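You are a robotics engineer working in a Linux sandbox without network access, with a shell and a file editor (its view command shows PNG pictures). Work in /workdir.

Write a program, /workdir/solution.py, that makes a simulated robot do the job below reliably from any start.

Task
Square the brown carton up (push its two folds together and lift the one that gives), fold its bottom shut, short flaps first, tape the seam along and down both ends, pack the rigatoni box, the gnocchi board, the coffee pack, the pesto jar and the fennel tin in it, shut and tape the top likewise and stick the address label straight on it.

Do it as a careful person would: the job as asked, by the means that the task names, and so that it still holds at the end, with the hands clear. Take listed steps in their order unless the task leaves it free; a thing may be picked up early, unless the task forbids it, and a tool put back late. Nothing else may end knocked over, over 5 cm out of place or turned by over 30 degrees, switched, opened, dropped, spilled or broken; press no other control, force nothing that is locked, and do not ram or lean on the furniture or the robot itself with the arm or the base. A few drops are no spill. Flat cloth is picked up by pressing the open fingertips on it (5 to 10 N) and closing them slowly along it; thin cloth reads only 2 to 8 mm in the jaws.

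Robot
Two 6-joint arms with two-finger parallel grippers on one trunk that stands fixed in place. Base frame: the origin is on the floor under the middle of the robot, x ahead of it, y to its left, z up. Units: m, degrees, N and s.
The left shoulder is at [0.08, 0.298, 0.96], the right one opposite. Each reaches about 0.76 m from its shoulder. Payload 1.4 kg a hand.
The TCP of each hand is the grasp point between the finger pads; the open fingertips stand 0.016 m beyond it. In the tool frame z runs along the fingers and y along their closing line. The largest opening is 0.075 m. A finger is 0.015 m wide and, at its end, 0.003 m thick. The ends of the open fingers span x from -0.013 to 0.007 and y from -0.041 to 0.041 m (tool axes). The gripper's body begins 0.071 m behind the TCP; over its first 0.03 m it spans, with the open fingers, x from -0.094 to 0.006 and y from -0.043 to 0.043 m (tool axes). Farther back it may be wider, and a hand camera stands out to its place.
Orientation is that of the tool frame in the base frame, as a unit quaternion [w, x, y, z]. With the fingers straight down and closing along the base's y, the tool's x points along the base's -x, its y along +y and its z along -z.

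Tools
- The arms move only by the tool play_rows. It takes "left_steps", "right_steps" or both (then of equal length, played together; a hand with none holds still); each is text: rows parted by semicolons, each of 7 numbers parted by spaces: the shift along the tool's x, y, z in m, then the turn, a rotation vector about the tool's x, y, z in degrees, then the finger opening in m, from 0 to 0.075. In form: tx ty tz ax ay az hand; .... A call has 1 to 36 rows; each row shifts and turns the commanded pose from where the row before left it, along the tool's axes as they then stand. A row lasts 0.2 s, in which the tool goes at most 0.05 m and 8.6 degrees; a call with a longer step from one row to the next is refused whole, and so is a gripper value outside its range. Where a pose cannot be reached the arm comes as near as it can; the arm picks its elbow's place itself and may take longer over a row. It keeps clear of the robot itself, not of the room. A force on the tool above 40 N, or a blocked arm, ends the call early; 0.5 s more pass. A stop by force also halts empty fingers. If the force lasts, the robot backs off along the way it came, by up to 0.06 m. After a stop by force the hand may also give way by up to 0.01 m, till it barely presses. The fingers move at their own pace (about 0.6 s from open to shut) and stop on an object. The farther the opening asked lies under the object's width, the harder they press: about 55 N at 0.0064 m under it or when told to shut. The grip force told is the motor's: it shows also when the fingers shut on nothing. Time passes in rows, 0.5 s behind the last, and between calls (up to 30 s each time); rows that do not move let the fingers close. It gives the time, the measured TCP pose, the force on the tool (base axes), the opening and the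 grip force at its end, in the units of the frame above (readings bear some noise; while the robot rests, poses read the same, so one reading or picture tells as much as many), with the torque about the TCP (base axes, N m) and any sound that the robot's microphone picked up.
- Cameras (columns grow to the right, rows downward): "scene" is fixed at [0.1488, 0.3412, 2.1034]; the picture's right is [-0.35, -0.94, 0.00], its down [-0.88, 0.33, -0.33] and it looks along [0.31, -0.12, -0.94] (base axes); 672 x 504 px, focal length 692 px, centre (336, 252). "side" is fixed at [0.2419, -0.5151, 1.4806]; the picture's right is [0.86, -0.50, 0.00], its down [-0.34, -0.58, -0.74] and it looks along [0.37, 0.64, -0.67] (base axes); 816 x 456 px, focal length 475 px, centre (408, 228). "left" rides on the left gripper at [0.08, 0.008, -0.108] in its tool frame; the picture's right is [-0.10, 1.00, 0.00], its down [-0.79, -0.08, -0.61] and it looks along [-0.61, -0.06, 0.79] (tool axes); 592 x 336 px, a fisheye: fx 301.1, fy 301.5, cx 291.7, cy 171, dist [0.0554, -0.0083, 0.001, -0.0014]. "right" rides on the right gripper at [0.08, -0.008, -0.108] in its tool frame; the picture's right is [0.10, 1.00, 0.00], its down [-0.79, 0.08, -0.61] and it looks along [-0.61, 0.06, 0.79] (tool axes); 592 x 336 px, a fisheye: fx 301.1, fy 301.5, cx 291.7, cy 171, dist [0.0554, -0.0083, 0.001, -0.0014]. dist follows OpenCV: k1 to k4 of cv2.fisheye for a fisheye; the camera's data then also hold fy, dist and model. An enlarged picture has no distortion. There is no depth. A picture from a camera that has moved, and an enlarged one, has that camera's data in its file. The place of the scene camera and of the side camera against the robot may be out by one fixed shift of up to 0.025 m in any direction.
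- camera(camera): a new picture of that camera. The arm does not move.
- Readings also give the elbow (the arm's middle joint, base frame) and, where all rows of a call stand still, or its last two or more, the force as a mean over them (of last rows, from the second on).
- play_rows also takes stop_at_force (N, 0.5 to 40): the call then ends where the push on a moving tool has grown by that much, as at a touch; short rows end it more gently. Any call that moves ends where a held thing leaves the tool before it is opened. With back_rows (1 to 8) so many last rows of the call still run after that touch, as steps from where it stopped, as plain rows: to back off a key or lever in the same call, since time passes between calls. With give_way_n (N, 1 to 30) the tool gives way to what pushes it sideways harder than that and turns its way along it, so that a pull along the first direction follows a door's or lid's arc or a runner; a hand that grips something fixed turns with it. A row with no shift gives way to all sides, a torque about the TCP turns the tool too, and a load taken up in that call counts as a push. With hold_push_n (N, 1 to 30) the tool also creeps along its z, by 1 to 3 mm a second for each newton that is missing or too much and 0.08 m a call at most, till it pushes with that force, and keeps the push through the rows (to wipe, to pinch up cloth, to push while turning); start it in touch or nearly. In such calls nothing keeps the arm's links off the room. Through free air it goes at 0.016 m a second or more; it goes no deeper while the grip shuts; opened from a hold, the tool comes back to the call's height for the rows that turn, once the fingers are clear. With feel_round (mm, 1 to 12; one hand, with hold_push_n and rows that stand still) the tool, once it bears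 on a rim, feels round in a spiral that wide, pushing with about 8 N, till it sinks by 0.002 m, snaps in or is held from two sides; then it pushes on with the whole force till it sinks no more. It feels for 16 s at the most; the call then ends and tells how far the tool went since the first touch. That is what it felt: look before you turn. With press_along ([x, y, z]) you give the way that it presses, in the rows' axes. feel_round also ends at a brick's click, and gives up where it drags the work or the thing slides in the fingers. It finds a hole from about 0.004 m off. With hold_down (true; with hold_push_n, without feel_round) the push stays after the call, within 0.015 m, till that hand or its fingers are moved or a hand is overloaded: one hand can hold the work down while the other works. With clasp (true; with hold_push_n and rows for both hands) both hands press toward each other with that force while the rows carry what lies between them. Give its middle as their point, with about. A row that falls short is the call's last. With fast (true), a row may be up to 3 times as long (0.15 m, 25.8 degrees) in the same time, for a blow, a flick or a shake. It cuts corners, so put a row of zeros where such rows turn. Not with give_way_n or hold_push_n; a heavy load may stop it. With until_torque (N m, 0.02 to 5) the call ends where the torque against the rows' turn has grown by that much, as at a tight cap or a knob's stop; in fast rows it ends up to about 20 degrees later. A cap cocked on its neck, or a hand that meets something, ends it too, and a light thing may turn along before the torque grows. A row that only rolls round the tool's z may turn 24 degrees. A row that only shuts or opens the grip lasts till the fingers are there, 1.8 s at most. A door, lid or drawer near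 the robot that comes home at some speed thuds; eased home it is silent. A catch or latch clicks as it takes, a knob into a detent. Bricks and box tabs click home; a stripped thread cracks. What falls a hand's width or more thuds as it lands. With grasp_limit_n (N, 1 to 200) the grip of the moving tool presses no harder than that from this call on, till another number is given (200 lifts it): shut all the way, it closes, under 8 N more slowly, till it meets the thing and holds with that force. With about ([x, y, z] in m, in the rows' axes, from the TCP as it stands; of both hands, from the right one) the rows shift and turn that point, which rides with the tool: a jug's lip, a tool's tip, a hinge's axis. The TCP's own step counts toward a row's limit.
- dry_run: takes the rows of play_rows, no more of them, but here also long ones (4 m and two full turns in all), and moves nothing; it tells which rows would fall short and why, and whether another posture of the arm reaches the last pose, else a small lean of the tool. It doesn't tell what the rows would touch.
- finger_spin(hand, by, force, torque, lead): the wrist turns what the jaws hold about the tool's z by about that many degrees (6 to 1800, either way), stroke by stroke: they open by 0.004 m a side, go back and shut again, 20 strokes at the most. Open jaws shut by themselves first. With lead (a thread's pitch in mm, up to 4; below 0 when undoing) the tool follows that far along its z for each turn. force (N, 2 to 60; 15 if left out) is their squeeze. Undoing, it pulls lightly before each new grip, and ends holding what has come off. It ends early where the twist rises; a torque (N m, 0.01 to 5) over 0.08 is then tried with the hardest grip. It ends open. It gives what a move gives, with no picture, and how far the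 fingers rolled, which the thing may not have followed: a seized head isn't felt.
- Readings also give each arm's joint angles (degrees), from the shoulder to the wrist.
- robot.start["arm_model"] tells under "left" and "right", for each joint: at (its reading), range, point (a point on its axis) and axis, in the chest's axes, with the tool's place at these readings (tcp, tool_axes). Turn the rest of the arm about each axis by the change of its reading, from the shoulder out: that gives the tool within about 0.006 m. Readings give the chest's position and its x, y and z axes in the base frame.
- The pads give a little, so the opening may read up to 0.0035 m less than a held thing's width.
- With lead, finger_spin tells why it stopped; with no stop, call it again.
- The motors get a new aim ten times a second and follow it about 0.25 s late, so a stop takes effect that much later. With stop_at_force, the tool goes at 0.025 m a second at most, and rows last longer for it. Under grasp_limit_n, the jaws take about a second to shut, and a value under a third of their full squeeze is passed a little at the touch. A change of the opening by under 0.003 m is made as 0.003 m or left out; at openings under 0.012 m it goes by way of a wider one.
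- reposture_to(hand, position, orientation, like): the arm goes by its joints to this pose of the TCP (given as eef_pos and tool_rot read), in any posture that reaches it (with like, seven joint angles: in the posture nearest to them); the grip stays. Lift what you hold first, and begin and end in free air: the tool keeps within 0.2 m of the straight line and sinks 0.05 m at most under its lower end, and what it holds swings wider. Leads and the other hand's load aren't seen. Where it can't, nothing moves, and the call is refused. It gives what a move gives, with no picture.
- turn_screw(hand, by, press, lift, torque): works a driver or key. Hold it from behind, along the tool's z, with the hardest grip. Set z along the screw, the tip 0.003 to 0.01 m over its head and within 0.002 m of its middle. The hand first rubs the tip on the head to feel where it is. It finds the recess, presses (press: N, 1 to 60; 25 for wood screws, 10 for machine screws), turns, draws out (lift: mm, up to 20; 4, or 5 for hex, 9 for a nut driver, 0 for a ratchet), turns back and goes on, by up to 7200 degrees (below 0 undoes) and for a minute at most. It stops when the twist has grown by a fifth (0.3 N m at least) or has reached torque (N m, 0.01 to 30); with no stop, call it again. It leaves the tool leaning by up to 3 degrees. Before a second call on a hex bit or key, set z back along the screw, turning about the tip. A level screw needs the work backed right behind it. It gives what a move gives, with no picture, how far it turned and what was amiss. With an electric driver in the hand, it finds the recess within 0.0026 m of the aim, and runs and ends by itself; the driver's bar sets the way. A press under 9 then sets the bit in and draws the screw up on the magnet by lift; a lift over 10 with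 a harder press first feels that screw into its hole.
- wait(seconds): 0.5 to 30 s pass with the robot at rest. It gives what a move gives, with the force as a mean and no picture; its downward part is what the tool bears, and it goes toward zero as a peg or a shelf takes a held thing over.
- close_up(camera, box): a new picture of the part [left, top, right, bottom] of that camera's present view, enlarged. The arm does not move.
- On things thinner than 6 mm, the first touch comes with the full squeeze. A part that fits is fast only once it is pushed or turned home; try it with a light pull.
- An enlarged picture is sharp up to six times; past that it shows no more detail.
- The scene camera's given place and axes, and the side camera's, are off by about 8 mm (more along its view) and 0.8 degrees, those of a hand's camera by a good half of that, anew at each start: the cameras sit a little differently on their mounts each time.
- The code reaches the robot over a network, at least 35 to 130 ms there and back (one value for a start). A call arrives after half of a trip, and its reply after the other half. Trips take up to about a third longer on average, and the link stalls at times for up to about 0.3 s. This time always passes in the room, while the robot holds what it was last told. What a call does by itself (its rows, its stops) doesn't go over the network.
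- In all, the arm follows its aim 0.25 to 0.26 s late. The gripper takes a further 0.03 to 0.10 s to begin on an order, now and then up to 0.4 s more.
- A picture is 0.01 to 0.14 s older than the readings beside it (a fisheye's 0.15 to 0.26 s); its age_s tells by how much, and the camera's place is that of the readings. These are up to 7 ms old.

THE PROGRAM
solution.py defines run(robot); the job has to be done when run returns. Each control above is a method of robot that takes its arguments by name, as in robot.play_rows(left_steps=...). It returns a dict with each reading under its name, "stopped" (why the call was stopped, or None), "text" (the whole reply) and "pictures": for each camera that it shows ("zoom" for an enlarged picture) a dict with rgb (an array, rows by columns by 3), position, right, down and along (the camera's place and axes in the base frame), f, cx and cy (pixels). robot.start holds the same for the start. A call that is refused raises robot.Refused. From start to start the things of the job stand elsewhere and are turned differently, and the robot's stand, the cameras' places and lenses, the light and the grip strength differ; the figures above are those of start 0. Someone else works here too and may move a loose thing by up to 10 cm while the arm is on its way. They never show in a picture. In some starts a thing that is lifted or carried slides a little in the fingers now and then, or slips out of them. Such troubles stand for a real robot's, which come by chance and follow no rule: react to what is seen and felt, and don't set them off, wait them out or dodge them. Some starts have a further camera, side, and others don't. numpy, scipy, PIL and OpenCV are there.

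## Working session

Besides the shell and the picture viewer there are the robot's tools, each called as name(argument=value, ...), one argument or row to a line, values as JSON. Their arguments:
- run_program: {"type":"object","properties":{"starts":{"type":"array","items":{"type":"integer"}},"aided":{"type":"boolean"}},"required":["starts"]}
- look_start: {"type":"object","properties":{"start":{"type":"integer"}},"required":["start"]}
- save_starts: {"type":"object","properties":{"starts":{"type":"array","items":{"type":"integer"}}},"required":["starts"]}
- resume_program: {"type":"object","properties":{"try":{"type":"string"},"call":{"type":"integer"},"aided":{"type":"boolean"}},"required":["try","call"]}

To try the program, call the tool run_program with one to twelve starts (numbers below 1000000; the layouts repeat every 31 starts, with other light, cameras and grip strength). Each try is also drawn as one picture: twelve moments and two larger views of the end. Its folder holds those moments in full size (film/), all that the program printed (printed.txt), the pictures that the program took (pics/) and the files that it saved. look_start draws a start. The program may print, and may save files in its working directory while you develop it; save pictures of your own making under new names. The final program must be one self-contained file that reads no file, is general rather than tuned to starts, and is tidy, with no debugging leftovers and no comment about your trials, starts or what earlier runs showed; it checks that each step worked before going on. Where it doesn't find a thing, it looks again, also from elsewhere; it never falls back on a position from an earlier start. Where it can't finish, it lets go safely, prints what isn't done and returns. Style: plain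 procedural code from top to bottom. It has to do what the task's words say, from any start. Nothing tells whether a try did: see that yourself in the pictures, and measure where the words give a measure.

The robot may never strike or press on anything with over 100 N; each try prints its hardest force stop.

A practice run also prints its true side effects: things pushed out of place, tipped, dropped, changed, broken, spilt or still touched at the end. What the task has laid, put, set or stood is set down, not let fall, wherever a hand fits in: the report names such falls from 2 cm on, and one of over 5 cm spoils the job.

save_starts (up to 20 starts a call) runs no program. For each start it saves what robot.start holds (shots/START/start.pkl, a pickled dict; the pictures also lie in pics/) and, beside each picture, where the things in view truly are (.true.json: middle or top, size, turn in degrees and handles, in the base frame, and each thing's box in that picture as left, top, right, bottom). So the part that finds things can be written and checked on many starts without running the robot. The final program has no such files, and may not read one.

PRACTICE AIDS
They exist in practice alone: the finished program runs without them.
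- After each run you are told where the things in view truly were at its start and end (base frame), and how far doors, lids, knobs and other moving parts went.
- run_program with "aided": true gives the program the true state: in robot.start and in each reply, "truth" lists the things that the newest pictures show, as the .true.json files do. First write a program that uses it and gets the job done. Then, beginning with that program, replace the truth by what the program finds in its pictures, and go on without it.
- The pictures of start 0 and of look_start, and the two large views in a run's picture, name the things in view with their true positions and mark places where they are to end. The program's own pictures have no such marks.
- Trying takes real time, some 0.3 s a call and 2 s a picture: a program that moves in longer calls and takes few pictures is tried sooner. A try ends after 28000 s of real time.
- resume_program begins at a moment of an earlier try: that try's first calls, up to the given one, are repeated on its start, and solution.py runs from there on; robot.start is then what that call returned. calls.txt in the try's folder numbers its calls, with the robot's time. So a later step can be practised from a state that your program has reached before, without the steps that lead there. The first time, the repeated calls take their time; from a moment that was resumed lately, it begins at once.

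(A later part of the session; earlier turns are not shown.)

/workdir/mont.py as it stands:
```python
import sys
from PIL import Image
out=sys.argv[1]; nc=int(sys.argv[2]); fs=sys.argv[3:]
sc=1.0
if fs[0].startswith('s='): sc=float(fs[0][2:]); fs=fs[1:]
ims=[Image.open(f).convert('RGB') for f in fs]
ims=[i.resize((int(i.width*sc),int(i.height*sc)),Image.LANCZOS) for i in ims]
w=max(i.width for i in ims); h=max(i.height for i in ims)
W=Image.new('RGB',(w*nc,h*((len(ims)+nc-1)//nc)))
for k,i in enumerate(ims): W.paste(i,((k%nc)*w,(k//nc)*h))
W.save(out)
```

run_program(
  starts=[9,0,3,5,7,10,14,19,24,28],
  aided=true,
)

```text
start 9: the program ran to its end; ended at 114 s after 76 calls; force stops 0; side effects: pp label is still touched; picture: runs/048_start9/film.png
truly, at the start (base frame, m): brown carton middle [0.41, -0.045, 0.742], turned -90.0 degrees; rigatoni box middle [0.591, 0.324, 0.761], turned 10.0 degrees; brown carton inside top [0.36, -0.045, 0.828], turned -90.0 degrees; gnocchi board middle [0.455, 0.44, 0.748], turned 12.0 degrees; coffee pack middle [0.386, 0.341, 0.76], turned -20.0 degrees; pesto jar middle [0.605, 0.144, 0.766], turned 67.0 degrees; fennel tin middle [0.623, 0.008, 0.76], turned -145.0 degrees; address label middle [0.635, -0.3, 0.815], turned -90.0 degrees; red tape gun middle [0.439, -0.466, 0.769], turned 10.0 degrees; brown carton right bottom flap middle [0.315, -0.25, 0.745], turned to -0.0 degrees (shut 90.0, open 0.0); brown carton back bottom flap middle [0.311, -0.215, 0.752], turned to 0.0 degrees (shut 90.0, open 0.0); brown carton left bottom flap middle [0.315, -0.01, 0.749], turned to 0.0 degrees (shut 90.0, open 0.0); brown carton right wall middle [0.41, -0.25, 0.745], turned to 2.0 degrees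 (shut 90.0, open 0.0); brown carton left wall middle [0.41, -0.01, 0.749], turned to 2.0 degrees (shut 90.0, open 0.0); brown carton back wall middle [0.41, -0.215, 0.752], turned to 178.0 degrees (shut 90.0, open 0.0); brown carton front bottom flap middle [0.311, -0.045, 0.742], turned to 0.0 degrees (shut 90.0, open 0.0)
truly, at the end (base frame, m): rigatoni box middle [0.591, 0.324, 0.761], turned 10.0 degrees; brown carton inside top [0.36, -0.045, 0.828], turned -90.0 degrees; gnocchi board middle [0.455, 0.44, 0.748], turned 12.0 degrees; coffee pack middle [0.386, 0.341, 0.76], turned -20.0 degrees; pesto jar middle [0.605, 0.144, 0.766], turned 67.0 degrees; fennel tin middle [0.623, 0.008, 0.76], turned -145.0 degrees; address label middle [0.49, -0.299, 0.85], turned -91.0 degrees; brown carton right wall middle [0.41, -0.25, 0.745], turned to 2.0 degrees (shut 90.0, open 0.0); brown carton right top flap middle [0.505, -0.25, 0.745], turned to -0.0 degrees (shut 90.0, open 0.0); brown carton back wall middle [0.41, -0.215, 0.752], turned to 178.0 degrees (shut 90.0, open 0.0); brown carton back top flap middle [0.509, -0.215, 0.752], turned to 0.0 degrees (shut 90.0, open 0.0); red tape gun middle [0.439, -0.466, 0.769], turned 10.0 degrees; brown carton back bottom flap middle [0.311, -0.215, 0.752], turned to 0.0 degrees (shut 90.0, open 0.0); label feeder middle [0.661, -0.3, 0.777], turned -90.0 degrees; brown carton front top flap middle [0.509, -0.045, 0.742], turned to 0.0 degrees (shut 90.0, open 0.0); brown carton left wall middle [0.41, -0.01, 0.749], turned to 2.0 degrees (shut 90.0, open 0.0)
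truly, parts that move: brown carton right bottom flap turns from 90 (shut) to 0 (open) degrees: -0 at the start, -0 to -0 on the way, -0 at the end; brown carton back bottom flap turns from 90 (shut) to 0 (open) degrees: 0 at the start, 0 to 0 on the way, 0 at the end; brown carton left bottom flap turns from 90 (shut) to 0 (open) degrees: 0 at the start, 0 to 0 on the way, 0 at the end; brown carton right wall turns from 90 (shut) to 0 (open) degrees: 2 at the start, 2 to 2 on the way, 2 at the end; brown carton left wall turns from 90 (shut) to 0 (open) degrees: 2 at the start, 2 to 2 on the way, 2 at the end; brown carton back wall turns from 90 (shut) to 0 (open) degrees: 178 at the start, 178 to 178 on the way, 178 at the end; brown carton front bottom flap turns from 90 (shut) to 0 (open) degrees: 0 at the start, 0 to 0 on the way, 0 at the end; brown carton back top flap turns from 90 (shut) to 0 (open) degrees: 0 at the start, 0 to 0 on the way, 0 at the end

start 0: the program ran to its end; ended at 102 s after 70 calls; force stops 0; side effects: pp label feed is still touched; pp label is still touched; picture: runs/048_start0/film.png
truly, at the start (base frame, m): brown carton middle [0.51, 0.055, 0.742], turned -90.0 degrees; rigatoni box middle [0.392, 0.335, 0.761], turned -127.0 degrees; brown carton inside top [0.46, 0.055, 0.828], turned -90.0 degrees; gnocchi board middle [0.677, 0.38, 0.748], turned -179.0 degrees; coffee pack middle [0.508, 0.471, 0.76], turned 57.0 degrees; pesto jar middle [0.547, 0.235, 0.766], turned -143.0 degrees; fennel tin middle [0.698, 0.462, 0.76], turned 166.0 degrees; address label middle [0.735, -0.2, 0.815], turned -90.0 degrees; brown carton front bottom flap middle [0.411, 0.055, 0.742], turned to 0.0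 degrees (shut 90.0, open 0.0); brown carton back bottom flap middle [0.411, -0.115, 0.752], turned to 0.0 degrees (shut 90.0, open 0.0); brown carton left bottom flap middle [0.415, 0.09, 0.749], turned to 0.0 degrees (shut 90.0, open 0.0); brown carton right bottom flap middle [0.415, -0.15, 0.745], turned to -0.0 degrees (shut 90.0, open 0.0); brown carton back wall middle [0.51, -0.115, 0.752], turned to 178.0 degrees (shut 90.0, open 0.0); brown carton left wall middle [0.51, 0.09, 0.749], turned to 2.0 degrees (shut 90.0, open 0.0); brown carton right wall middle [0.51, -0.15, 0.745], turned to 2.0 degrees (shut 90.0, open 0.0); brown carton front top flap middle [0.609, 0.055, 0.742], turned to 0.0 degrees (shut 90.0, open 0.0)
truly, at the end (base frame, m): rigatoni box middle [0.392, 0.335, 0.761], turned -127.0 degrees; brown carton inside top [0.441, 0.089, 0.828], turned -107.0 degrees; gnocchi board middle [0.677, 0.38, 0.748], turned -179.0 degrees; coffee pack middle [0.508, 0.471, 0.76], turned 57.0 degrees; pesto jar middle [0.547, 0.235, 0.766], turned -143.0 degrees; fennel tin middle [0.698, 0.462, 0.76], turned 166.0 degrees; address label middle [0.595, -0.203, 0.831], turned -94.0 degrees; label feeder middle [0.615, -0.205, 0.785], turned -95.0 degrees; brown carton right top flap middle [0.521, -0.149, 0.745], turned to -0.0 degrees (shut 90.0, open 0.0); brown carton back top flap middle [0.534, -0.116, 0.751], turned to 0.4 degrees (shut 90.0, open 0.0); brown carton right wall middle [0.43, -0.122, 0.745], turned to 2.0 degrees (shut 90.0, open 0.0); red tape gun middle [0.539, -0.366, 0.769], turned 10.0 degrees; brown carton back wall middle [0.44, -0.088, 0.752], turned to 178.0 degrees (shut 90.0, open 0.0); brown carton right bottom flap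 middle [0.339, -0.095, 0.745], turned to -0.0 degrees (shut 90.0, open 0.0); brown carton back bottom flap middle [0.345, -0.06, 0.752], turned to 0.0 degrees (shut 90.0, open 0.0); brown carton front top flap middle [0.583, 0.046, 0.742], turned to 0.0 degrees (shut 90.0, open 0.0)
truly, parts that move: brown carton front bottom flap turns from 90 (shut) to 0 (open) degrees: 0 at the start, 0 to 0 on the way, 0 at the end; brown carton back bottom flap turns from 90 (shut) to 0 (open) degrees: 0 at the start, 0 to 0 on the way, 0 at the end; brown carton left bottom flap turns from 90 (shut) to 0 (open) degrees: 0 at the start, 0 to 0 on the way, 0 at the end; brown carton right bottom flap turns from 90 (shut) to 0 (open) degrees: -0 at the start, -0 to -0 on the way, -0 at the end; brown carton back wall turns from 90 (shut) to 0 (open) degrees: 178 at the start, 178 to 178 on the way, 178 at the end; brown carton left wall turns from 90 (shut) to 0 (open) degrees: 2 at the start, 2 to 2 on the way, 2 at the end; brown carton right wall turns from 90 (shut) to 0 (open) degrees: 2 at the start, 2 to 2 on the way, 2 at the end; brown carton front top flap turns from 90 (shut) to 0 (open) degrees: 0 at the start, 0 to 0 on the way, 0 at the end

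start 3: the program ran to its end; ended at 99 s after 70 calls; force stops 0; side effects: pp label feed is still touched; pp label is still touched; picture: runs/048_start3/film.png
truly, at the start (base frame, m): rigatoni box middle [0.389, 0.36, 0.761], turned 102.0 degrees; brown carton inside top [0.446, -0.006, 0.828], turned -100.0 degrees; gnocchi board middle [0.657, 0.364, 0.748], turned 31.0 degrees; coffee pack middle [0.524, 0.454, 0.76], turned -57.0 degrees; pesto jar middle [0.6, 0.185, 0.766], turned -52.0 degrees; fennel tin middle [0.737, 0.151, 0.76], turned 175.0 degrees; address label middle [0.764, -0.175, 0.815], turned -126.0 degrees; brown carton back bottom flap middle [0.369, -0.165, 0.752], turned to 0.0 degrees (shut 90.0, open 0.0); brown carton front bottom flap middle [0.398, 0.002, 0.742], turned to 0.0 degrees (shut 90.0, open 0.0); brown carton left bottom flap middle [0.408, 0.036, 0.749], turned to 0.0 degrees (shut 90.0, open 0.0); brown carton right bottom flap middle [0.367, -0.201, 0.745], turned to -0.0 degrees (shut 90.0, open 0.0); brown carton back wall middle [0.467, -0.182, 0.752], turned to 178.0 degrees (shut 90.0, open 0.0); brown carton left wall middle [0.501, 0.02, 0.749], turned to 2.0 degrees (shut 90.0, open 0.0); brown carton right wall middle [0.461, -0.217, 0.745], turned to 2.0 degrees (shut 90.0, open 0.0); brown carton back top flap middle [0.564, -0.199, 0.752], turned to 0.0 degrees (shut 90.0, open 0.0); brown carton front top flap middle [0.593, -0.031, 0.742], turned to 0.0 degrees (shut 90.0, open 0.0)
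truly, at the end (base frame, m): brown carton middle [0.492, -0.013, 0.742], turned -100.0 degrees; rigatoni box middle [0.389, 0.36, 0.761], turned 102.0 degrees; brown carton inside top [0.443, -0.005, 0.828], turned -100.0 degrees; gnocchi board middle [0.657, 0.364, 0.748], turned 31.0 degrees; coffee pack middle [0.524, 0.454, 0.76], turned -57.0 degrees; pesto jar middle [0.6, 0.185, 0.766], turned -52.0 degrees; fennel tin middle [0.737, 0.151, 0.76], turned 175.0 degrees; address label middle [0.655, -0.105, 0.837], turned -125.0 degrees; label feeder middle [0.667, -0.123, 0.795], turned -125.0 degrees; brown carton front top flap middle [0.589, -0.03, 0.742], turned to 0.0 degrees (shut 90.0, open 0.0); brown carton left top flap middle [0.592, 0.005, 0.749], turned to 0.0 degrees (shut 90.0, open 0.0); brown carton back top flap middle [0.56, -0.197, 0.752], turned to -0.0 degrees (shut 90.0, open 0.0); brown carton left wall middle [0.498, 0.021, 0.749], turned to 2.0 degrees (shut 90.0, open 0.0); brown carton back wall middle [0.463, -0.181, 0.752], turned to 178.0 degrees (shut 90.0, open 0.0); brown carton right wall middle [0.457, -0.215, 0.745], turned to 2.0 degrees (shut 90.0, open 0.0); brown carton front bottom flap middle [0.395, 0.004, 0.742], turned to 0.0 degrees (shut 90.0, open 0.0)
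truly, parts that move: brown carton back bottom flap turns from 90 (shut) to 0 (open) degrees: 0 at the start, 0 to 0 on the way, 0 at the end; brown carton front bottom flap turns from 90 (shut) to 0 (open) degrees: 0 at the start, 0 to 0 on the way, 0 at the end; brown carton left bottom flap turns from 90 (shut) to 0 (open) degrees: 0 at the start, 0 to 0 on the way, 0 at the end; brown carton right bottom flap turns from 90 (shut) to 0 (open) degrees: -0 at the start, -0 to -0 on the way, -0 at the end; brown carton back wall turns from 90 (shut) to 0 (open) degrees: 178 at the start, 178 to 178 on the way, 178 at the end; brown carton left wall turns from 90 (shut) to 0 (open) degrees: 2 at the start, 2 to 2 on the way, 2 at the end; brown carton right wall turns from 90 (shut) to 0 (open) degrees: 2 at the start, 2 to 2 on the way, 2 at the end; brown carton back top flap turns from 90 (shut) to 0 (open) degrees: 0 at the start, 0 to 0 on the way, -0 at the end

start 5: the program ran to its end; ended at 99 s after 70 calls; force stops 0; side effects: pp label is still touched; picture: runs/048_start5/film.png
truly, at the start (base frame, m): brown carton middle [0.411, -0.04, 0.742], turned -81.0 degrees; rigatoni box middle [0.316, 0.289, 0.761], turned 110.0 degrees; brown carton inside top [0.362, -0.048, 0.828], turned -81.0 degrees; gnocchi board middle [0.551, 0.234, 0.748], turned 78.0 degrees; coffee pack middle [0.479, 0.403, 0.76], turned 135.0 degrees; pesto jar middle [0.35, 0.148, 0.766], turned -111.0 degrees; fennel tin middle [0.453, 0.223, 0.76], turned -18.0 degrees; address label middle [0.717, -0.269, 0.815], turned -60.0 degrees; brown carton front bottom flap middle [0.313, -0.055, 0.742], turned to 0.0 degrees (shut 90.0, open 0.0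); brown carton left bottom flap middle [0.312, -0.02, 0.749], turned to 0.0 degrees (shut 90.0, open 0.0); brown carton back bottom flap middle [0.339, -0.223, 0.752], turned to 0.0 degrees (shut 90.0, open 0.0); brown carton left wall middle [0.405, -0.005, 0.749], turned to 2.0 degrees (shut 90.0, open 0.0); brown carton back wall middle [0.437, -0.208, 0.752], turned to 178.0 degrees (shut 90.0, open 0.0); brown carton front top flap middle [0.508, -0.025, 0.742], turned to 0.0 degrees (shut 90.0, open 0.0); brown carton left top flap middle [0.499, 0.009, 0.749], turned to 0.0 degrees (shut 90.0, open 0.0); brown carton back top flap middle [0.534, -0.193, 0.752], turned to 0.0 degrees (shut 90.0, open 0.0)
truly, at the end (base frame, m): rigatoni box middle [0.316, 0.289, 0.761], turned 110.0 degrees; brown carton inside top [0.362, -0.048, 0.828], turned -81.0 degrees; gnocchi board middle [0.551, 0.234, 0.748], turned 78.0 degrees; coffee pack middle [0.479, 0.403, 0.76], turned 135.0 degrees; pesto jar middle [0.35, 0.148, 0.766], turned -111.0 degrees; fennel tin middle [0.453, 0.223, 0.76], turned -18.0 degrees; address label middle [0.599, -0.334, 0.871], turned -60.0 degrees; brown carton right top flap middle [0.536, -0.228, 0.745], turned to -0.0 degrees (shut 90.0, open 0.0); red tape gun middle [0.389, -0.466, 0.769], turned 10.0 degrees; brown carton back top flap middle [0.534, -0.193, 0.752], turned to 0.0 degrees (shut 90.0, open 0.0); brown carton right wall middle [0.442, -0.243, 0.745], turned to 2.0 degrees (shut 90.0, open 0.0); brown carton back wall middle [0.437, -0.208, 0.752], turned to 178.0 degrees (shut 90.0, open 0.0); label feeder middle [0.739, -0.256, 0.777], turned -60.0 degrees; brown carton back bottom flap middle [0.339, -0.223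, 0.752], turned to 0.0 degrees (shut 90.0, open 0.0); brown carton front top flap middle [0.508, -0.025, 0.742], turned to 0.0 degrees (shut 90.0, open 0.0); brown carton left top flap middle [0.499, 0.009, 0.749], turned to 0.0 degrees (shut 90.0, open 0.0)
truly, parts that move: brown carton front bottom flap turns from 90 (shut) to 0 (open) degrees: 0 at the start, 0 to 0 on the way, 0 at the end; brown carton left bottom flap turns from 90 (shut) to 0 (open) degrees: 0 at the start, 0 to 0 on the way, 0 at the end; brown carton back bottom flap turns from 90 (shut) to 0 (open) degrees: 0 at the start, 0 to 0 on the way, 0 at the end; brown carton left wall turns from 90 (shut) to 0 (open) degrees: 2 at the start, 2 to 2 on the way, 2 at the end; brown carton back wall turns from 90 (shut) to 0 (open) degrees: 178 at the start, 178 to 178 on the way, 178 at the end; brown carton front top flap turns from 90 (shut) to 0 (open) degrees: 0 at the start, 0 to 0 on the way, 0 at the end; brown carton left top flap turns from 90 (shut) to 0 (open) degrees: 0 at the start, 0 to 0 on the way, 0 at the end; brown carton back top flap turns from 90 (shut) to 0 (open) degrees: 0 at the start, 0 to 0 on the way, 0 at the end

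start 7: the program ran to its end; ended at 98 s after 70 calls; force stops 0; side effects: none; picture: runs/048_start7/film.png
truly, at the start (base frame, m): rigatoni box middle [0.367, 0.136, 0.761], turned -170.0 degrees; brown carton inside top [0.372, -0.113, 0.828], turned -101.0 degrees; gnocchi board middle [0.416, 0.263, 0.748], turned 7.0 degrees; coffee pack middle [0.626, -0.042, 0.76], turned -127.0 degrees; pesto jar middle [0.566, 0.331, 0.766], turned -179.0 degrees; fennel tin middle [0.57, 0.213, 0.76], turned 171.0 degrees; address label middle [0.676, -0.366, 0.815], turned -107.0 degrees; brown carton front bottom flap middle [0.324, -0.103, 0.742], turned to 0.0 degrees (shut 90.0, open 0.0); brown carton left bottom flap middle [0.335, -0.069, 0.749], turned to 0.0 degrees (shut 90.0, open 0.0); brown carton back bottom flap middle [0.291, -0.27, 0.752], turned to 0.0 degrees (shut 90.0, open 0.0); brown carton left wall middle [0.428, -0.088, 0.749], turned to 2.0 degrees (shut 90.0, open 0.0); brown carton right bottom flap middle [0.288, -0.305, 0.745], turned to -0.0 degrees (shut 90.0, open 0.0); brown carton back wall middle [0.388, -0.289, 0.752], turned to 178.0 degrees (shut 90.0, open 0.0); brown carton right wall middle [0.381, -0.324, 0.745], turned to 2.0 degrees (shut 90.0, open 0.0); brown carton front top flap middle [0.518, -0.141, 0.742], turned to 0.0 degrees (shut 90.0, open 0.0); brown carton left top flap middle [0.521, -0.106, 0.749], turned to 0.0 degrees (shut 90.0, open 0.0)
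truly, at the end (base frame, m): brown carton middle [0.421, -0.122, 0.742], turned -101.0 degrees; rigatoni box middle [0.367, 0.136, 0.761], turned -170.0 degrees; brown carton inside top [0.372, -0.113, 0.828], turned -101.0 degrees; gnocchi board middle [0.416, 0.263, 0.748], turned 7.0 degrees; coffee pack middle [0.626, -0.042, 0.76], turned -127.0 degrees; pesto jar middle [0.566, 0.331, 0.766], turned -179.0 degrees; fennel tin middle [0.57, 0.213, 0.76], turned 171.0 degrees; address label middle [0.679, -0.367, 0.815], turned -107.0 degrees; brown carton back top flap middle [0.485, -0.308, 0.752], turned to 0.0 degrees (shut 90.0, open 0.0); brown carton right top flap middle [0.474, -0.342, 0.745], turned to -0.0 degrees (shut 90.0, open 0.0); brown carton back wall middle [0.388, -0.289, 0.752], turned to 178.0 degrees (shut 90.0, open 0.0); brown carton right wall middle [0.381, -0.324, 0.745], turned to 2.0 degrees (shut 90.0, open 0.0); brown carton front top flap middle [0.518, -0.141, 0.742], turned to 0.0 degrees (shut 90.0, open 0.0); red tape gun middle [0.439, -0.516, 0.769], turned 10.0 degrees; label feeder middle [0.704, -0.374, 0.777], turned -107.0 degrees; brown carton left top flap middle [0.521, -0.106, 0.749], turned to 0.0 degrees (shut 90.0, open 0.0)
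truly, parts that move: brown carton front bottom flap turns from 90 (shut) to 0 (open) degrees: 0 at the start, 0 to 0 on the way, 0 at the end; brown carton left bottom flap turns from 90 (shut) to 0 (open) degrees: 0 at the start, 0 to 0 on the way, 0 at the end; brown carton back bottom flap turns from 90 (shut) to 0 (open) degrees: 0 at the start, 0 to 0 on the way, 0 at the end; brown carton left wall turns from 90 (shut) to 0 (open) degrees: 2 at the start, 2 to 2 on the way, 2 at the end; brown carton right bottom flap turns from 90 (shut) to 0 (open) degrees: -0 at the start, -0 to -0 on the way, -0 at the end; brown carton back wall turns from 90 (shut) to 0 (open) degrees: 178 at the start, 178 to 178 on the way, 178 at the end; brown carton right wall turns from 90 (shut) to 0 (open) degrees: 2 at the start, 2 to 2 on the way, 2 at the end; brown carton front top flap turns from 90 (shut) to 0 (open) degrees: 0 at the start, 0 to 0 on the way, 0 at the end

start 10: the program ran to its end; ended at 105 s after 70 calls; force stops 0; side effects: pp label is still touched; picture: runs/048_start10/film.png
truly, at the start (base frame, m): brown carton middle [0.492, 0.057, 0.742], turned -90.0 degrees; rigatoni box middle [0.4, 0.311, 0.761], turned -62.0 degrees; brown carton inside top [0.442, 0.057, 0.828], turned -90.0 degrees; gnocchi board middle [0.674, 0.436, 0.748], turned -103.0 degrees; coffee pack middle [0.517, 0.252, 0.76], turned -53.0 degrees; pesto jar middle [0.355, 0.433, 0.766], turned 137.0 degrees; fennel tin middle [0.578, 0.434, 0.76], turned -8.0 degrees; address label middle [0.811, -0.192, 0.815], turned -117.0 degrees; brown carton back bottom flap middle [0.393, -0.113, 0.752], turned to 0.0 degrees (shut 90.0, open 0.0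); brown carton front bottom flap middle [0.393, 0.057, 0.742], turned to 0.0 degrees (shut 90.0, open 0.0); brown carton right bottom flap middle [0.397, -0.148, 0.745], turned to -0.0 degrees (shut 90.0, open 0.0); brown carton left bottom flap middle [0.397, 0.092, 0.749], turned to 0.0 degrees (shut 90.0, open 0.0); brown carton back wall middle [0.492, -0.113, 0.752], turned to 178.0 degrees (shut 90.0, open 0.0); brown carton left wall middle [0.492, 0.092, 0.749], turned to 2.0 degrees (shut 90.0, open 0.0); brown carton back top flap middle [0.591, -0.113, 0.752], turned to 0.0 degrees (shut 90.0, open 0.0); brown carton front top flap middle [0.591, 0.057, 0.742], turned to 0.0 degrees (shut 90.0, open 0.0)
truly, at the end (base frame, m): rigatoni box middle [0.4, 0.311, 0.761], turned -62.0 degrees; brown carton inside top [0.442, 0.057, 0.828], turned -90.0 degrees; gnocchi board middle [0.674, 0.436, 0.748], turned -103.0 degrees; coffee pack middle [0.517, 0.252, 0.76], turned -53.0 degrees; pesto jar middle [0.355, 0.433, 0.766], turned 137.0 degrees; fennel tin middle [0.578, 0.434, 0.76], turned -8.0 degrees; address label middle [0.689, -0.14, 0.867], turned -117.0 degrees; brown carton back top flap middle [0.591, -0.113, 0.752], turned to 0.0 degrees (shut 90.0, open 0.0); brown carton back wall middle [0.492, -0.113, 0.752], turned to 178.0 degrees (shut 90.0, open 0.0); brown carton front top flap middle [0.591, 0.057, 0.742], turned to 0.0 degrees (shut 90.0, open 0.0); label feeder middle [0.834, -0.204, 0.777], turned -117.0 degrees; brown carton left top flap middle [0.587, 0.092, 0.749], turned to 0.0 degrees (shut 90.0, open 0.0); leaflet middle [0.771, 0.112, 0.873], turned -91.0 degrees; brown carton left wall middle [0.492, 0.092, 0.749],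 turned to 2.0 degrees (shut 90.0, open 0.0); brown carton back bottom flap middle [0.393, -0.113, 0.752], turned to 0.0 degrees (shut 90.0, open 0.0); brown carton front bottom flap middle [0.393, 0.057, 0.742], turned to 0.0 degrees (shut 90.0, open 0.0)
truly, parts that move: brown carton back bottom flap turns from 90 (shut) to 0 (open) degrees: 0 at the start, 0 to 0 on the way, 0 at the end; brown carton front bottom flap turns from 90 (shut) to 0 (open) degrees: 0 at the start, 0 to 0 on the way, 0 at the end; brown carton right bottom flap turns from 90 (shut) to 0 (open) degrees: -0 at the start, -0 to -0 on the way, -0 at the end; brown carton left bottom flap turns from 90 (shut) to 0 (open) degrees: 0 at the start, 0 to 0 on the way, 0 at the end; brown carton back wall turns from 90 (shut) to 0 (open) degrees: 178 at the start, 178 to 178 on the way, 178 at the end; brown carton left wall turns from 90 (shut) to 0 (open) degrees: 2 at the start, 2 to 2 on the way, 2 at the end; brown carton back top flap turns from 90 (shut) to 0 (open) degrees: 0 at the start, 0 to 0 on the way, 0 at the end; brown carton front top flap turns from 90 (shut) to 0 (open) degrees: 0 at the start, 0 to 0 on the way, 0 at the end

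start 14: the program ran to its end; ended at 98 s after 70 calls; force stops 0; side effects: pp label feed is still touched; pp label is still touched; picture: runs/048_start14/film.png
truly, at the start (base frame, m): brown carton middle [0.474, 0.041, 0.742], turned -84.0 degrees; rigatoni box middle [0.462, 0.321, 0.761], turned -91.0 degrees; brown carton inside top [0.425, 0.036, 0.828], turned -84.0 degrees; gnocchi board middle [0.69, 0.194, 0.748], turned -21.0 degrees; coffee pack middle [0.657, 0.316, 0.76], turned -80.0 degrees; pesto jar middle [0.467, 0.461, 0.766], turned -75.0 degrees; fennel tin middle [0.559, 0.473, 0.76], turned 50.0 degrees; address label middle [0.818, -0.253, 0.815], turned -104.0 degrees; brown carton front bottom flap middle [0.376, 0.032, 0.742], turned to 0.0 degrees (shut 90.0, open 0.0); brown carton left bottom flap middle [0.376, 0.067, 0.749], turned to 0.0 degrees (shut 90.0, open 0.0); brown carton back bottom flap middle [0.392, -0.138, 0.752], turned to 0.0 degrees (shut 90.0, open 0.0); brown carton right bottom flap middle [0.4, -0.172, 0.745], turned to -0.0 degrees (shut 90.0, open 0.0); brown carton left wall middle [0.471, 0.076, 0.749], turned to 2.0 degrees (shut 90.0, open 0.0); brown carton back wall middle [0.491, -0.128, 0.752], turned to 178.0 degrees (shut 90.0, open 0.0); brown carton right wall middle [0.494, -0.163, 0.745], turned to 2.0 degrees (shut 90.0, open 0.0); brown carton left top flap middle [0.565, 0.085, 0.749], turned to 0.0 degrees (shut 90.0, open 0.0)
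truly, at the end (base frame, m): rigatoni box middle [0.462, 0.321, 0.761], turned -91.0 degrees; brown carton inside top [0.425, 0.036, 0.828], turned -84.0 degrees; gnocchi board middle [0.69, 0.194, 0.748], turned -21.0 degrees; coffee pack middle [0.657, 0.316, 0.76], turned -80.0 degrees; pesto jar middle [0.467, 0.461, 0.766], turned -75.0 degrees; fennel tin middle [0.559, 0.473, 0.76], turned 50.0 degrees; address label middle [0.679, -0.233, 0.829], turned -102.0 degrees; label feeder middle [0.7, -0.238, 0.784], turned -103.0 degrees; brown carton right top flap middle [0.589, -0.154, 0.745], turned to -0.0 degrees (shut 90.0, open 0.0); brown carton back top flap middle [0.589, -0.118, 0.752], turned to 0.0 degrees (shut 90.0, open 0.0); brown carton right wall middle [0.494, -0.163, 0.745], turned to 2.0 degrees (shut 90.0, open 0.0); brown carton back wall middle [0.491, -0.128, 0.752], turned to 178.0 degrees (shut 90.0, open 0.0); red tape gun middle [0.589, -0.416, 0.769], turned 10.0 degrees; brown carton right bottom flap middle [0.4, -0.172, 0.745], turned to -0.0 degrees (shut 90.0, open 0.0); brown carton back bottom flap middle [0.392, -0.138, 0.752], turned to 0.0 degrees (shut 90.0, open 0.0); brown carton front top flap middle [0.572, 0.051, 0.742], turned to 0.0 degrees (shut 90.0, open 0.0)
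truly, parts that move: brown carton front bottom flap turns from 90 (shut) to 0 (open) degrees: 0 at the start, 0 to 0 on the way, 0 at the end; brown carton left bottom flap turns from 90 (shut) to 0 (open) degrees: 0 at the start, 0 to 0 on the way, 0 at the end; brown carton back bottom flap turns from 90 (shut) to 0 (open) degrees: 0 at the start, 0 to 0 on the way, 0 at the end; brown carton right bottom flap turns from 90 (shut) to 0 (open) degrees: -0 at the start, -0 to -0 on the way, -0 at the end; brown carton left wall turns from 90 (shut) to 0 (open) degrees: 2 at the start, 2 to 2 on the way, 2 at the end; brown carton back wall turns from 90 (shut) to 0 (open) degrees: 178 at the start, 178 to 178 on the way, 178 at the end; brown carton right wall turns from 90 (shut) to 0 (open) degrees: 2 at the start, 2 to 2 on the way, 2 at the end; brown carton left top flap turns from 90 (shut) to 0 (open) degrees: 0 at the start, 0 to 0 on the way, 0 at the end

start 19: the program ran to its end; ended at 88 s after 70 calls; force stops 0; side effects: none; picture: runs/048_start19/film.png
truly, at the start (base frame, m): brown carton middle [0.387, -0.101, 0.742], turned -88.0 degrees; rigatoni box middle [0.342, 0.201, 0.761], turned -10.0 degrees; brown carton inside top [0.337, -0.103, 0.828], turned -88.0 degrees; gnocchi board middle [0.31, 0.349, 0.748], turned -131.0 degrees; coffee pack middle [0.464, 0.226, 0.76], turned -64.0 degrees; pesto jar middle [0.282, 0.121, 0.766], turned -96.0 degrees; fennel tin middle [0.44, 0.347, 0.76], turned -88.0 degrees; address label middle [0.587, -0.339, 0.815], turned -85.0 degrees; brown carton left bottom flap middle [0.291, -0.069, 0.749], turned to 0.0 degrees (shut 90.0, open 0.0); brown carton front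 bottom flap middle [0.288, -0.104, 0.742], turned to 0.0 degrees (shut 90.0, open 0.0); brown carton left wall middle [0.386, -0.066, 0.749], turned to 2.0 degrees (shut 90.0, open 0.0); brown carton back bottom flap middle [0.294, -0.274, 0.752], turned to 0.0 degrees (shut 90.0, open 0.0); brown carton back wall middle [0.393, -0.27, 0.752], turned to 178.0 degrees (shut 90.0, open 0.0); brown carton left top flap middle [0.48, -0.062, 0.749], turned to 0.0 degrees (shut 90.0, open 0.0); brown carton front top flap middle [0.486, -0.097, 0.742], turned to 0.0 degrees (shut 90.0, open 0.0); brown carton right bottom flap middle [0.3, -0.309, 0.745], turned to -0.0 degrees (shut 90.0, open 0.0)
truly, at the end (base frame, m): rigatoni box middle [0.342, 0.201, 0.761], turned -10.0 degrees; brown carton inside top [0.337, -0.103, 0.828], turned -88.0 degrees; gnocchi board middle [0.31, 0.349, 0.748], turned -131.0 degrees; coffee pack middle [0.464, 0.226, 0.76], turned -64.0 degrees; pesto jar middle [0.282, 0.121, 0.766], turned -96.0 degrees; fennel tin middle [0.44, 0.347, 0.76], turned -88.0 degrees; address label middle [0.587, -0.339, 0.815], turned -85.0 degrees; brown carton back bottom flap middle [0.294, -0.274, 0.752], turned to 0.0 degrees (shut 90.0, open 0.0); brown carton right bottom flap middle [0.3, -0.309, 0.745], turned to -0.0 degrees (shut 90.0, open 0.0); brown carton back wall middle [0.393, -0.27, 0.752], turned to 178.0 degrees (shut 90.0, open 0.0); brown carton front bottom flap middle [0.288, -0.104, 0.742], turned to 0.0 degrees (shut 90.0, open 0.0); brown carton right wall middle [0.394, -0.306, 0.745], turned to 2.0 degrees (shut 90.0, open 0.0); brown carton left bottom flap middle [0.291, -0.069, 0.749], turned to 0.0 degrees (shut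 90.0, open 0.0); red tape gun middle [0.339, -0.516, 0.769], turned 10.0 degrees; brown carton left wall middle [0.386, -0.066, 0.749], turned to 2.0 degrees (shut 90.0, open 0.0); brown carton back top flap middle [0.492, -0.267, 0.752], turned to 0.0 degrees (shut 90.0, open 0.0)
truly, parts that move: brown carton left bottom flap turns from 90 (shut) to 0 (open) degrees: 0 at the start, 0 to 0 on the way, 0 at the end; brown carton front bottom flap turns from 90 (shut) to 0 (open) degrees: 0 at the start, 0 to 0 on the way, 0 at the end; brown carton left wall turns from 90 (shut) to 0 (open) degrees: 2 at the start, 2 to 2 on the way, 2 at the end; brown carton back bottom flap turns from 90 (shut) to 0 (open) degrees: 0 at the start, 0 to 0 on the way, 0 at the end; brown carton back wall turns from 90 (shut) to 0 (open) degrees: 178 at the start, 178 to 178 on the way, 178 at the end; brown carton left top flap turns from 90 (shut) to 0 (open) degrees: 0 at the start, 0 to 0 on the way, 0 at the end; brown carton front top flap turns from 90 (shut) to 0 (open) degrees: 0 at the start, 0 to 0 on the way, 0 at the end; brown carton right bottom flap turns from 90 (shut) to 0 (open) degrees: -0 at the start, -0 to -0 on the way, -0 at the end

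start 24: the program ran to its end; ended at 81 s after 70 calls; force stops 0; side effects: none; picture: runs/048_start24/film.png
truly, at the start (base frame, m): brown carton middle [0.336, -0.022, 0.742], turned -95.0 degrees; rigatoni box middle [0.288, 0.162, 0.761], turned 180.0 degrees; brown carton inside top [0.286, -0.018, 0.828], turned -95.0 degrees; gnocchi board middle [0.227, 0.324, 0.748], turned 111.0 degrees; coffee pack middle [0.508, 0.192, 0.76], turned -92.0 degrees; pesto jar middle [0.487, 0.321, 0.766], turned 31.0 degrees; fennel tin middle [0.337, 0.309, 0.76], turned -9.0 degrees; address label middle [0.566, -0.269, 0.815], turned -75.0 degrees; brown carton back wall middle [0.32, -0.191, 0.752], turned to 178.0 degrees (shut 90.0, open 0.0); brown carton left wall middle [0.339, 0.013, 0.749], turned to 2.0 degrees (shut 90.0, open 0.0); brown carton back bottom flap middle [0.222, -0.182, 0.752], turned to 0.0 degrees (shut 90.0, open 0.0); brown carton front bottom flap middle [0.237, -0.013, 0.742], turned to 0.0 degrees (shut 90.0, open 0.0); brown carton right wall middle [0.317, -0.226, 0.745], turned to 2.0 degrees (shut 90.0, open 0.0); brown carton back top flap middle [0.419, -0.2, 0.752], turned to 0.0 degrees (shut 90.0, open 0.0); brown carton left bottom flap middle [0.244, 0.021, 0.749], turned to 0.0 degrees (shut 90.0, open 0.0); brown carton front top flap middle [0.434, -0.031, 0.742], turned to 0.0 degrees (shut 90.0, open 0.0)
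truly, at the end (base frame, m): rigatoni box middle [0.288, 0.162, 0.761], turned 180.0 degrees; brown carton inside top [0.286, -0.018, 0.828], turned -95.0 degrees; gnocchi board middle [0.227, 0.324, 0.748], turned 111.0 degrees; coffee pack middle [0.508, 0.192, 0.76], turned -92.0 degrees; pesto jar middle [0.487, 0.321, 0.766], turned 31.0 degrees; fennel tin middle [0.337, 0.309, 0.76], turned -9.0 degrees; address label middle [0.566, -0.269, 0.815], turned -75.0 degrees; brown carton right bottom flap middle [0.223, -0.218, 0.745], turned to -0.0 degrees (shut 90.0, open 0.0); brown carton back bottom flap middle [0.222, -0.182, 0.752], turned to 0.0 degrees (shut 90.0, open 0.0); brown carton right wall middle [0.317, -0.226, 0.745], turned to 2.0 degrees (shut 90.0, open 0.0); brown carton back wall middle [0.32, -0.191, 0.752], turned to 178.0 degrees (shut 90.0, open 0.0); red tape gun middle [0.339, -0.416, 0.769], turned 10.0 degrees; brown carton right top flap middle [0.412, -0.235, 0.745], turned to -0.0 degrees (shut 90.0, open 0.0); brown carton back top flap middle [0.419, -0.2, 0.752], turned to 0.0 degrees (shut 90.0, open 0.0); brown carton front bottom flap middle [0.237, -0.013, 0.742], turned to 0.0 degrees (shut 90.0, open 0.0); brown carton left bottom flap middle [0.244, 0.021, 0.749], turned to 0.0 degrees (shut 90.0, open 0.0)
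truly, parts that move: brown carton back wall turns from 90 (shut) to 0 (open) degrees: 178 at the start, 178 to 178 on the way, 178 at the end; brown carton left wall turns from 90 (shut) to 0 (open) degrees: 2 at the start, 2 to 2 on the way, 2 at the end; brown carton back bottom flap turns from 90 (shut) to 0 (open) degrees: 0 at the start, 0 to 0 on the way, 0 at the end; brown carton front bottom flap turns from 90 (shut) to 0 (open) degrees: 0 at the start, 0 to 0 on the way, 0 at the end; brown carton right wall turns from 90 (shut) to 0 (open) degrees: 2 at the start, 2 to 2 on the way, 2 at the end; brown carton back top flap turns from 90 (shut) to 0 (open) degrees: 0 at the start, 0 to 0 on the way, 0 at the end; brown carton left bottom flap turns from 90 (shut) to 0 (open) degrees: 0 at the start, 0 to 0 on the way, 0 at the end; brown carton front top flap turns from 90 (shut) to 0 (open) degrees: 0 at the start, 0 to 0 on the way, 0 at the end

start 28: the program ran to its end; ended at 96 s after 70 calls; force stops 0; side effects: pp label feed is still touched; pp label is still touched; picture: runs/048_start28/film.png
truly, at the start (base frame, m): brown carton middle [0.377, 0.035, 0.742], turned -62.0 degrees; rigatoni box middle [0.656, 0.341, 0.761], turned 91.0 degrees; brown carton inside top [0.333, 0.012, 0.828], turned -62.0 degrees; gnocchi board middle [0.353, 0.26, 0.748], turned -65.0 degrees; coffee pack middle [0.578, 0.114, 0.76], turned -71.0 degrees; pesto jar middle [0.508, 0.337, 0.766], turned -14.0 degrees; fennel tin middle [0.504, 0.448, 0.76], turned -93.0 degrees; address label middle [0.725, -0.209, 0.815], turned -85.0 degrees; brown carton front bottom flap middle [0.289, -0.011, 0.742], turned to 0.0 degrees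 (shut 90.0, open 0.0); brown carton left bottom flap middle [0.276, 0.022, 0.749], turned to 0.0 degrees (shut 90.0, open 0.0); brown carton back bottom flap middle [0.368, -0.162, 0.752], turned to 0.0 degrees (shut 90.0, open 0.0); brown carton left wall middle [0.36, 0.066, 0.749], turned to 2.0 degrees (shut 90.0, open 0.0); brown carton right bottom flap middle [0.387, -0.191, 0.745], turned to -0.0 degrees (shut 90.0, open 0.0); brown carton back wall middle [0.455, -0.116, 0.752], turned to 178.0 degrees (shut 90.0, open 0.0); brown carton left top flap middle [0.445, 0.11, 0.749], turned to 0.0 degrees (shut 90.0, open 0.0); brown carton right wall middle [0.472, -0.147, 0.745], turned to 2.0 degrees (shut 90.0, open 0.0)
truly, at the end (base frame, m): brown carton middle [0.328, 0.069, 0.742], turned -72.0 degrees; rigatoni box middle [0.656, 0.341, 0.761], turned 91.0 degrees; brown carton inside top [0.28, 0.054, 0.828], turned -72.0 degrees; gnocchi board middle [0.351, 0.264, 0.748], turned -68.0 degrees; coffee pack middle [0.578, 0.114, 0.76], turned -71.0 degrees; pesto jar middle [0.508, 0.337, 0.766], turned -14.0 degrees; fennel tin middle [0.504, 0.448, 0.76], turned -93.0 degrees; address label middle [0.586, -0.218, 0.829], turned -82.0 degrees; label feeder middle [0.606, -0.215, 0.784], turned -82.0 degrees; brown carton right top flap middle [0.48, -0.098, 0.745], turned to 0.0 degrees (shut 90.0, open 0.0); brown carton back top flap middle [0.473, -0.063, 0.752], turned to -0.0 degrees (shut 90.0, open 0.0); brown carton right wall middle [0.39, -0.126, 0.745], turned to 2.0 degrees (shut 90.0, open 0.0); red tape gun middle [0.439, -0.416, 0.769], turned 10.0 degrees; brown carton back wall middle [0.379, -0.093, 0.752], turned to 178.0 degrees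 (shut 90.0, open 0.0); brown carton right bottom flap middle [0.299, -0.155, 0.745], turned to -0.0 degrees (shut 90.0, open 0.0); brown carton back bottom flap middle [0.285, -0.123, 0.752], turned to 0.0 degrees (shut 90.0, open 0.0)
truly, parts that move: brown carton front bottom flap turns from 90 (shut) to 0 (open) degrees: 0 at the start, 0 to 0 on the way, 0 at the end; brown carton left bottom flap turns from 90 (shut) to 0 (open) degrees: 0 at the start, 0 to 0 on the way, 0 at the end; brown carton back bottom flap turns from 90 (shut) to 0 (open) degrees: 0 at the start, 0 to 0 on the way, 0 at the end; brown carton left wall turns from 90 (shut) to 0 (open) degrees: 2 at the start, 2 to 2 on the way, 2 at the end; brown carton right bottom flap turns from 90 (shut) to 0 (open) degrees: -0 at the start, -0 to -0 on the way, -0 at the end; brown carton back wall turns from 90 (shut) to 0 (open) degrees: 178 at the start, 178 to 178 on the way, 178 at the end; brown carton left top flap turns from 90 (shut) to 0 (open) degrees: 0 at the start, 0 to 0 on the way, 0 at the end; brown carton right wall turns from 90 (shut) to 0 (open) degrees: 2 at the start, 2 to 2 on the way, 2 at the end
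```

```bash
cd /workdir; python3 mont.py v/m.png 4 s=0.55 $(for n in 9 0 19; do for k in 1 2 3 5; do echo runs/048_start$n/l$k.png; done; done); for n in 9 0 19 7 24 5; do head -1 runs/048_start$n/log.txt | cut -c1-250; grep -c EASED runs/048_start$n/log.txt; grep -A2 '^label' runs/048_start$n/log.txt | cut -c1-250; done
```

```text
label [ 0.635 -0.3    0.815] 0.0 90 (array([ -6.5827,  61.1233, 125.1736, -91.2639,  83.4425,  89.4238]), np.float64(-3.2639332460063883)) (array([ -9.5656,  29.9358, 158.9869, -93.8526,  80.4711,  89.1585]), np.float64(-5.8525734668700835))
7
label [ 0.635 -0.3    0.815] 0.0 90 (array([ -6.5827,  61.1233, 125.1736, -91.2639,  83.4425,  89.4238]), np.float64(-3.2639332460063883)) (array([ -9.5656,  29.9358, 158.9869, -93.8526,  80.4711,  89.1585]), np.float64(-5.8525734668700835))
EASED right call 64 [ 0.5341 -0.297   0.8164] [  -8.   61.  136. -102.   82.   89.] 17deg 0mm
EASED right call 66 [ 0.5821 -0.297   0.8164] [ -7.  61. 125. -91.  83.  89.] 6deg 0mm
label [ 0.735 -0.2    0.815] 0.0 -90 (array([ 17.2072,  69.9031,  91.4964, -66.1665, 107.1397, -88.4539]), np.float64(21.833514054295023)) (array([ 22.3293,  39.204 , 128.5544, -72.3554, 112.2397, -87.9498]), np.float64(15.644638474433265))
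0
label [ 0.735 -0.2    0.815] 0.0 -90 (array([ 17.2072,  69.9031,  91.4964, -66.1665, 107.1397, -88.4539]), np.float64(21.833514054295023)) (array([ 22.3293,  39.204 , 128.5544, -72.3554, 112.2397, -87.9498]), np.float64(15.644638474433265))
{'name': 'address label', 'centre': [0.716, -0.201, 0.816], 'size': [0.076, 0.114, 0.0], 'yaw': -92.0, 'tilt': 0, 'foot_top_z': [0.814, 0.817]} [14.3  2.2 -1.7]
{'name': 'address label', 'centre': [0.628, -0.202, 0.832], 'size': [0.076, 0.114, 0.0], 'yaw': -93.0, 'tilt': 28, 'foot_top_z': [0.815, 0.849]} [10.3  0.1 -5.6]
label [ 0.587 -0.339  0.815] 5.0 90 (array([-17.6191,  60.4767, 132.4532, -97.5156,  67.4717,  87.9203]), np.float64(-9.515643288672493)) (array([-28.5204,  29.0493, 163.3508, -96.4093,  56.6239,  86.6959]), np.float64(-8.409327401960539))
6
label [ 0.587 -0.339  0.815] 5.0 90 (array([-17.6191,  60.4767, 132.4532, -97.5156,  67.4717,  87.9203]), np.float64(-9.515643288672493)) (array([-28.5204,  29.0493, 163.3508, -96.4093,  56.6239,  86.6959]), np.float64(-8.409327401960539))
EASED right call 58 [ 0.4862 -0.3448  0.8164] [ -21.   61.  142. -108.   64.   88.] 23deg 0mm
EASED right call 60 [ 0.534  -0.3406  0.8164] [-18.  60. 132. -97.  68.  88.] 12deg 0mm
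label [ 0.676 -0.366  0.815] -17.0 -90 (array([  5.1203,  64.3489, 109.0165, -77.9704, 112.0317, -87.9711]), np.float64(10.029621727137283)) (array([ 12.727 ,  34.1217, 141.8918, -80.2605, 119.6025, -87.1509]), np.float64(7.739500707152331))
2
label [ 0.676 -0.366  0.815] -17.0 -90 (array([  5.1203,  64.3489, 109.0165, -77.9704, 112.0317, -87.9711]), np.float64(10.029621727137283)) (array([ 12.727 ,  34.1217, 141.8918, -80.2605, 119.6025, -87.1509]), np.float64(7.739500707152331))
{'name': 'address label', 'centre': [0.679, -0.367, 0.815], 'size': [0.076, 0.114, 0.0], 'yaw': -107.0, 'tilt': 0, 'foot_top_z': [0.814, 0.816]} [ 3.   0.3 -4.5]
EASED right call 66 [ 0.526  -0.3233  0.8464] [ 12.  53. 136. -93. 119. -87.] 8deg 0mm
label [ 0.566 -0.269  0.815] 15.0 90 (array([ -12.138 ,   60.4772,  136.0129, -100.8753,   62.9737,   87.4421]), np.float64(-12.875337184651599)) (array([-25.7062,  28.6807, 165.6365, -97.7338,  49.4811,  85.7119]), np.float64(-9.733776581224987))
6
label [ 0.566 -0.269  0.815] 15.0 90 (array([ -12.138 ,   60.4772,  136.0129, -100.8753,   62.9737,   87.4421]), np.float64(-12.875337184651599)) (array([-25.7062,  28.6807, 165.6365, -97.7338,  49.4811,  85.7119]), np.float64(-9.733776581224987))
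EASED right call 58 [ 0.4677 -0.2922  0.8164] [ -17.   62.  145. -111.   58.   87.] 26deg 0mm
EASED right call 60 [ 0.5141 -0.2798  0.8164] [ -12.   60.  136. -101.   63.   87.] 16deg 0mm
label [ 0.717 -0.269  0.815] 30.0 90 (array([-13.2091,  72.6537,  83.1899, -58.9988,  46.9954,  85.3196]), np.float64(29.001151695612663)) (array([-23.5841,  44.8631, 113.4292, -59.9086,  36.7105,  83.2619]), np.float64(28.091350528648327))
0
label [ 0.717 -0.269  0.815] 30.0 90 (array([-13.2091,  72.6537,  83.1899, -58.9988,  46.9954,  85.3196]), np.float64(29.001151695612663)) (array([-23.5841,  44.8631, 113.4292, -59.9086,  36.7105,  83.2619]), np.float64(28.091350528648327))
{'name': 'address label', 'centre': [0.698, -0.278, 0.819], 'size': [0.076, 0.114, 0.0], 'yaw': -60.0, 'tilt': 4, 'foot_top_z': [0.815, 0.824]} [ 3.9 -0.9 -3.2]
{'name': 'address label', 'centre': [0.624, -0.318, 0.828], 'size': [0.076, 0.114, 0.0], 'yaw': -60.0, 'tilt': 22, 'foot_top_z': [0.807, 0.849]} [ 3.2 -0.8 -3.1]
```

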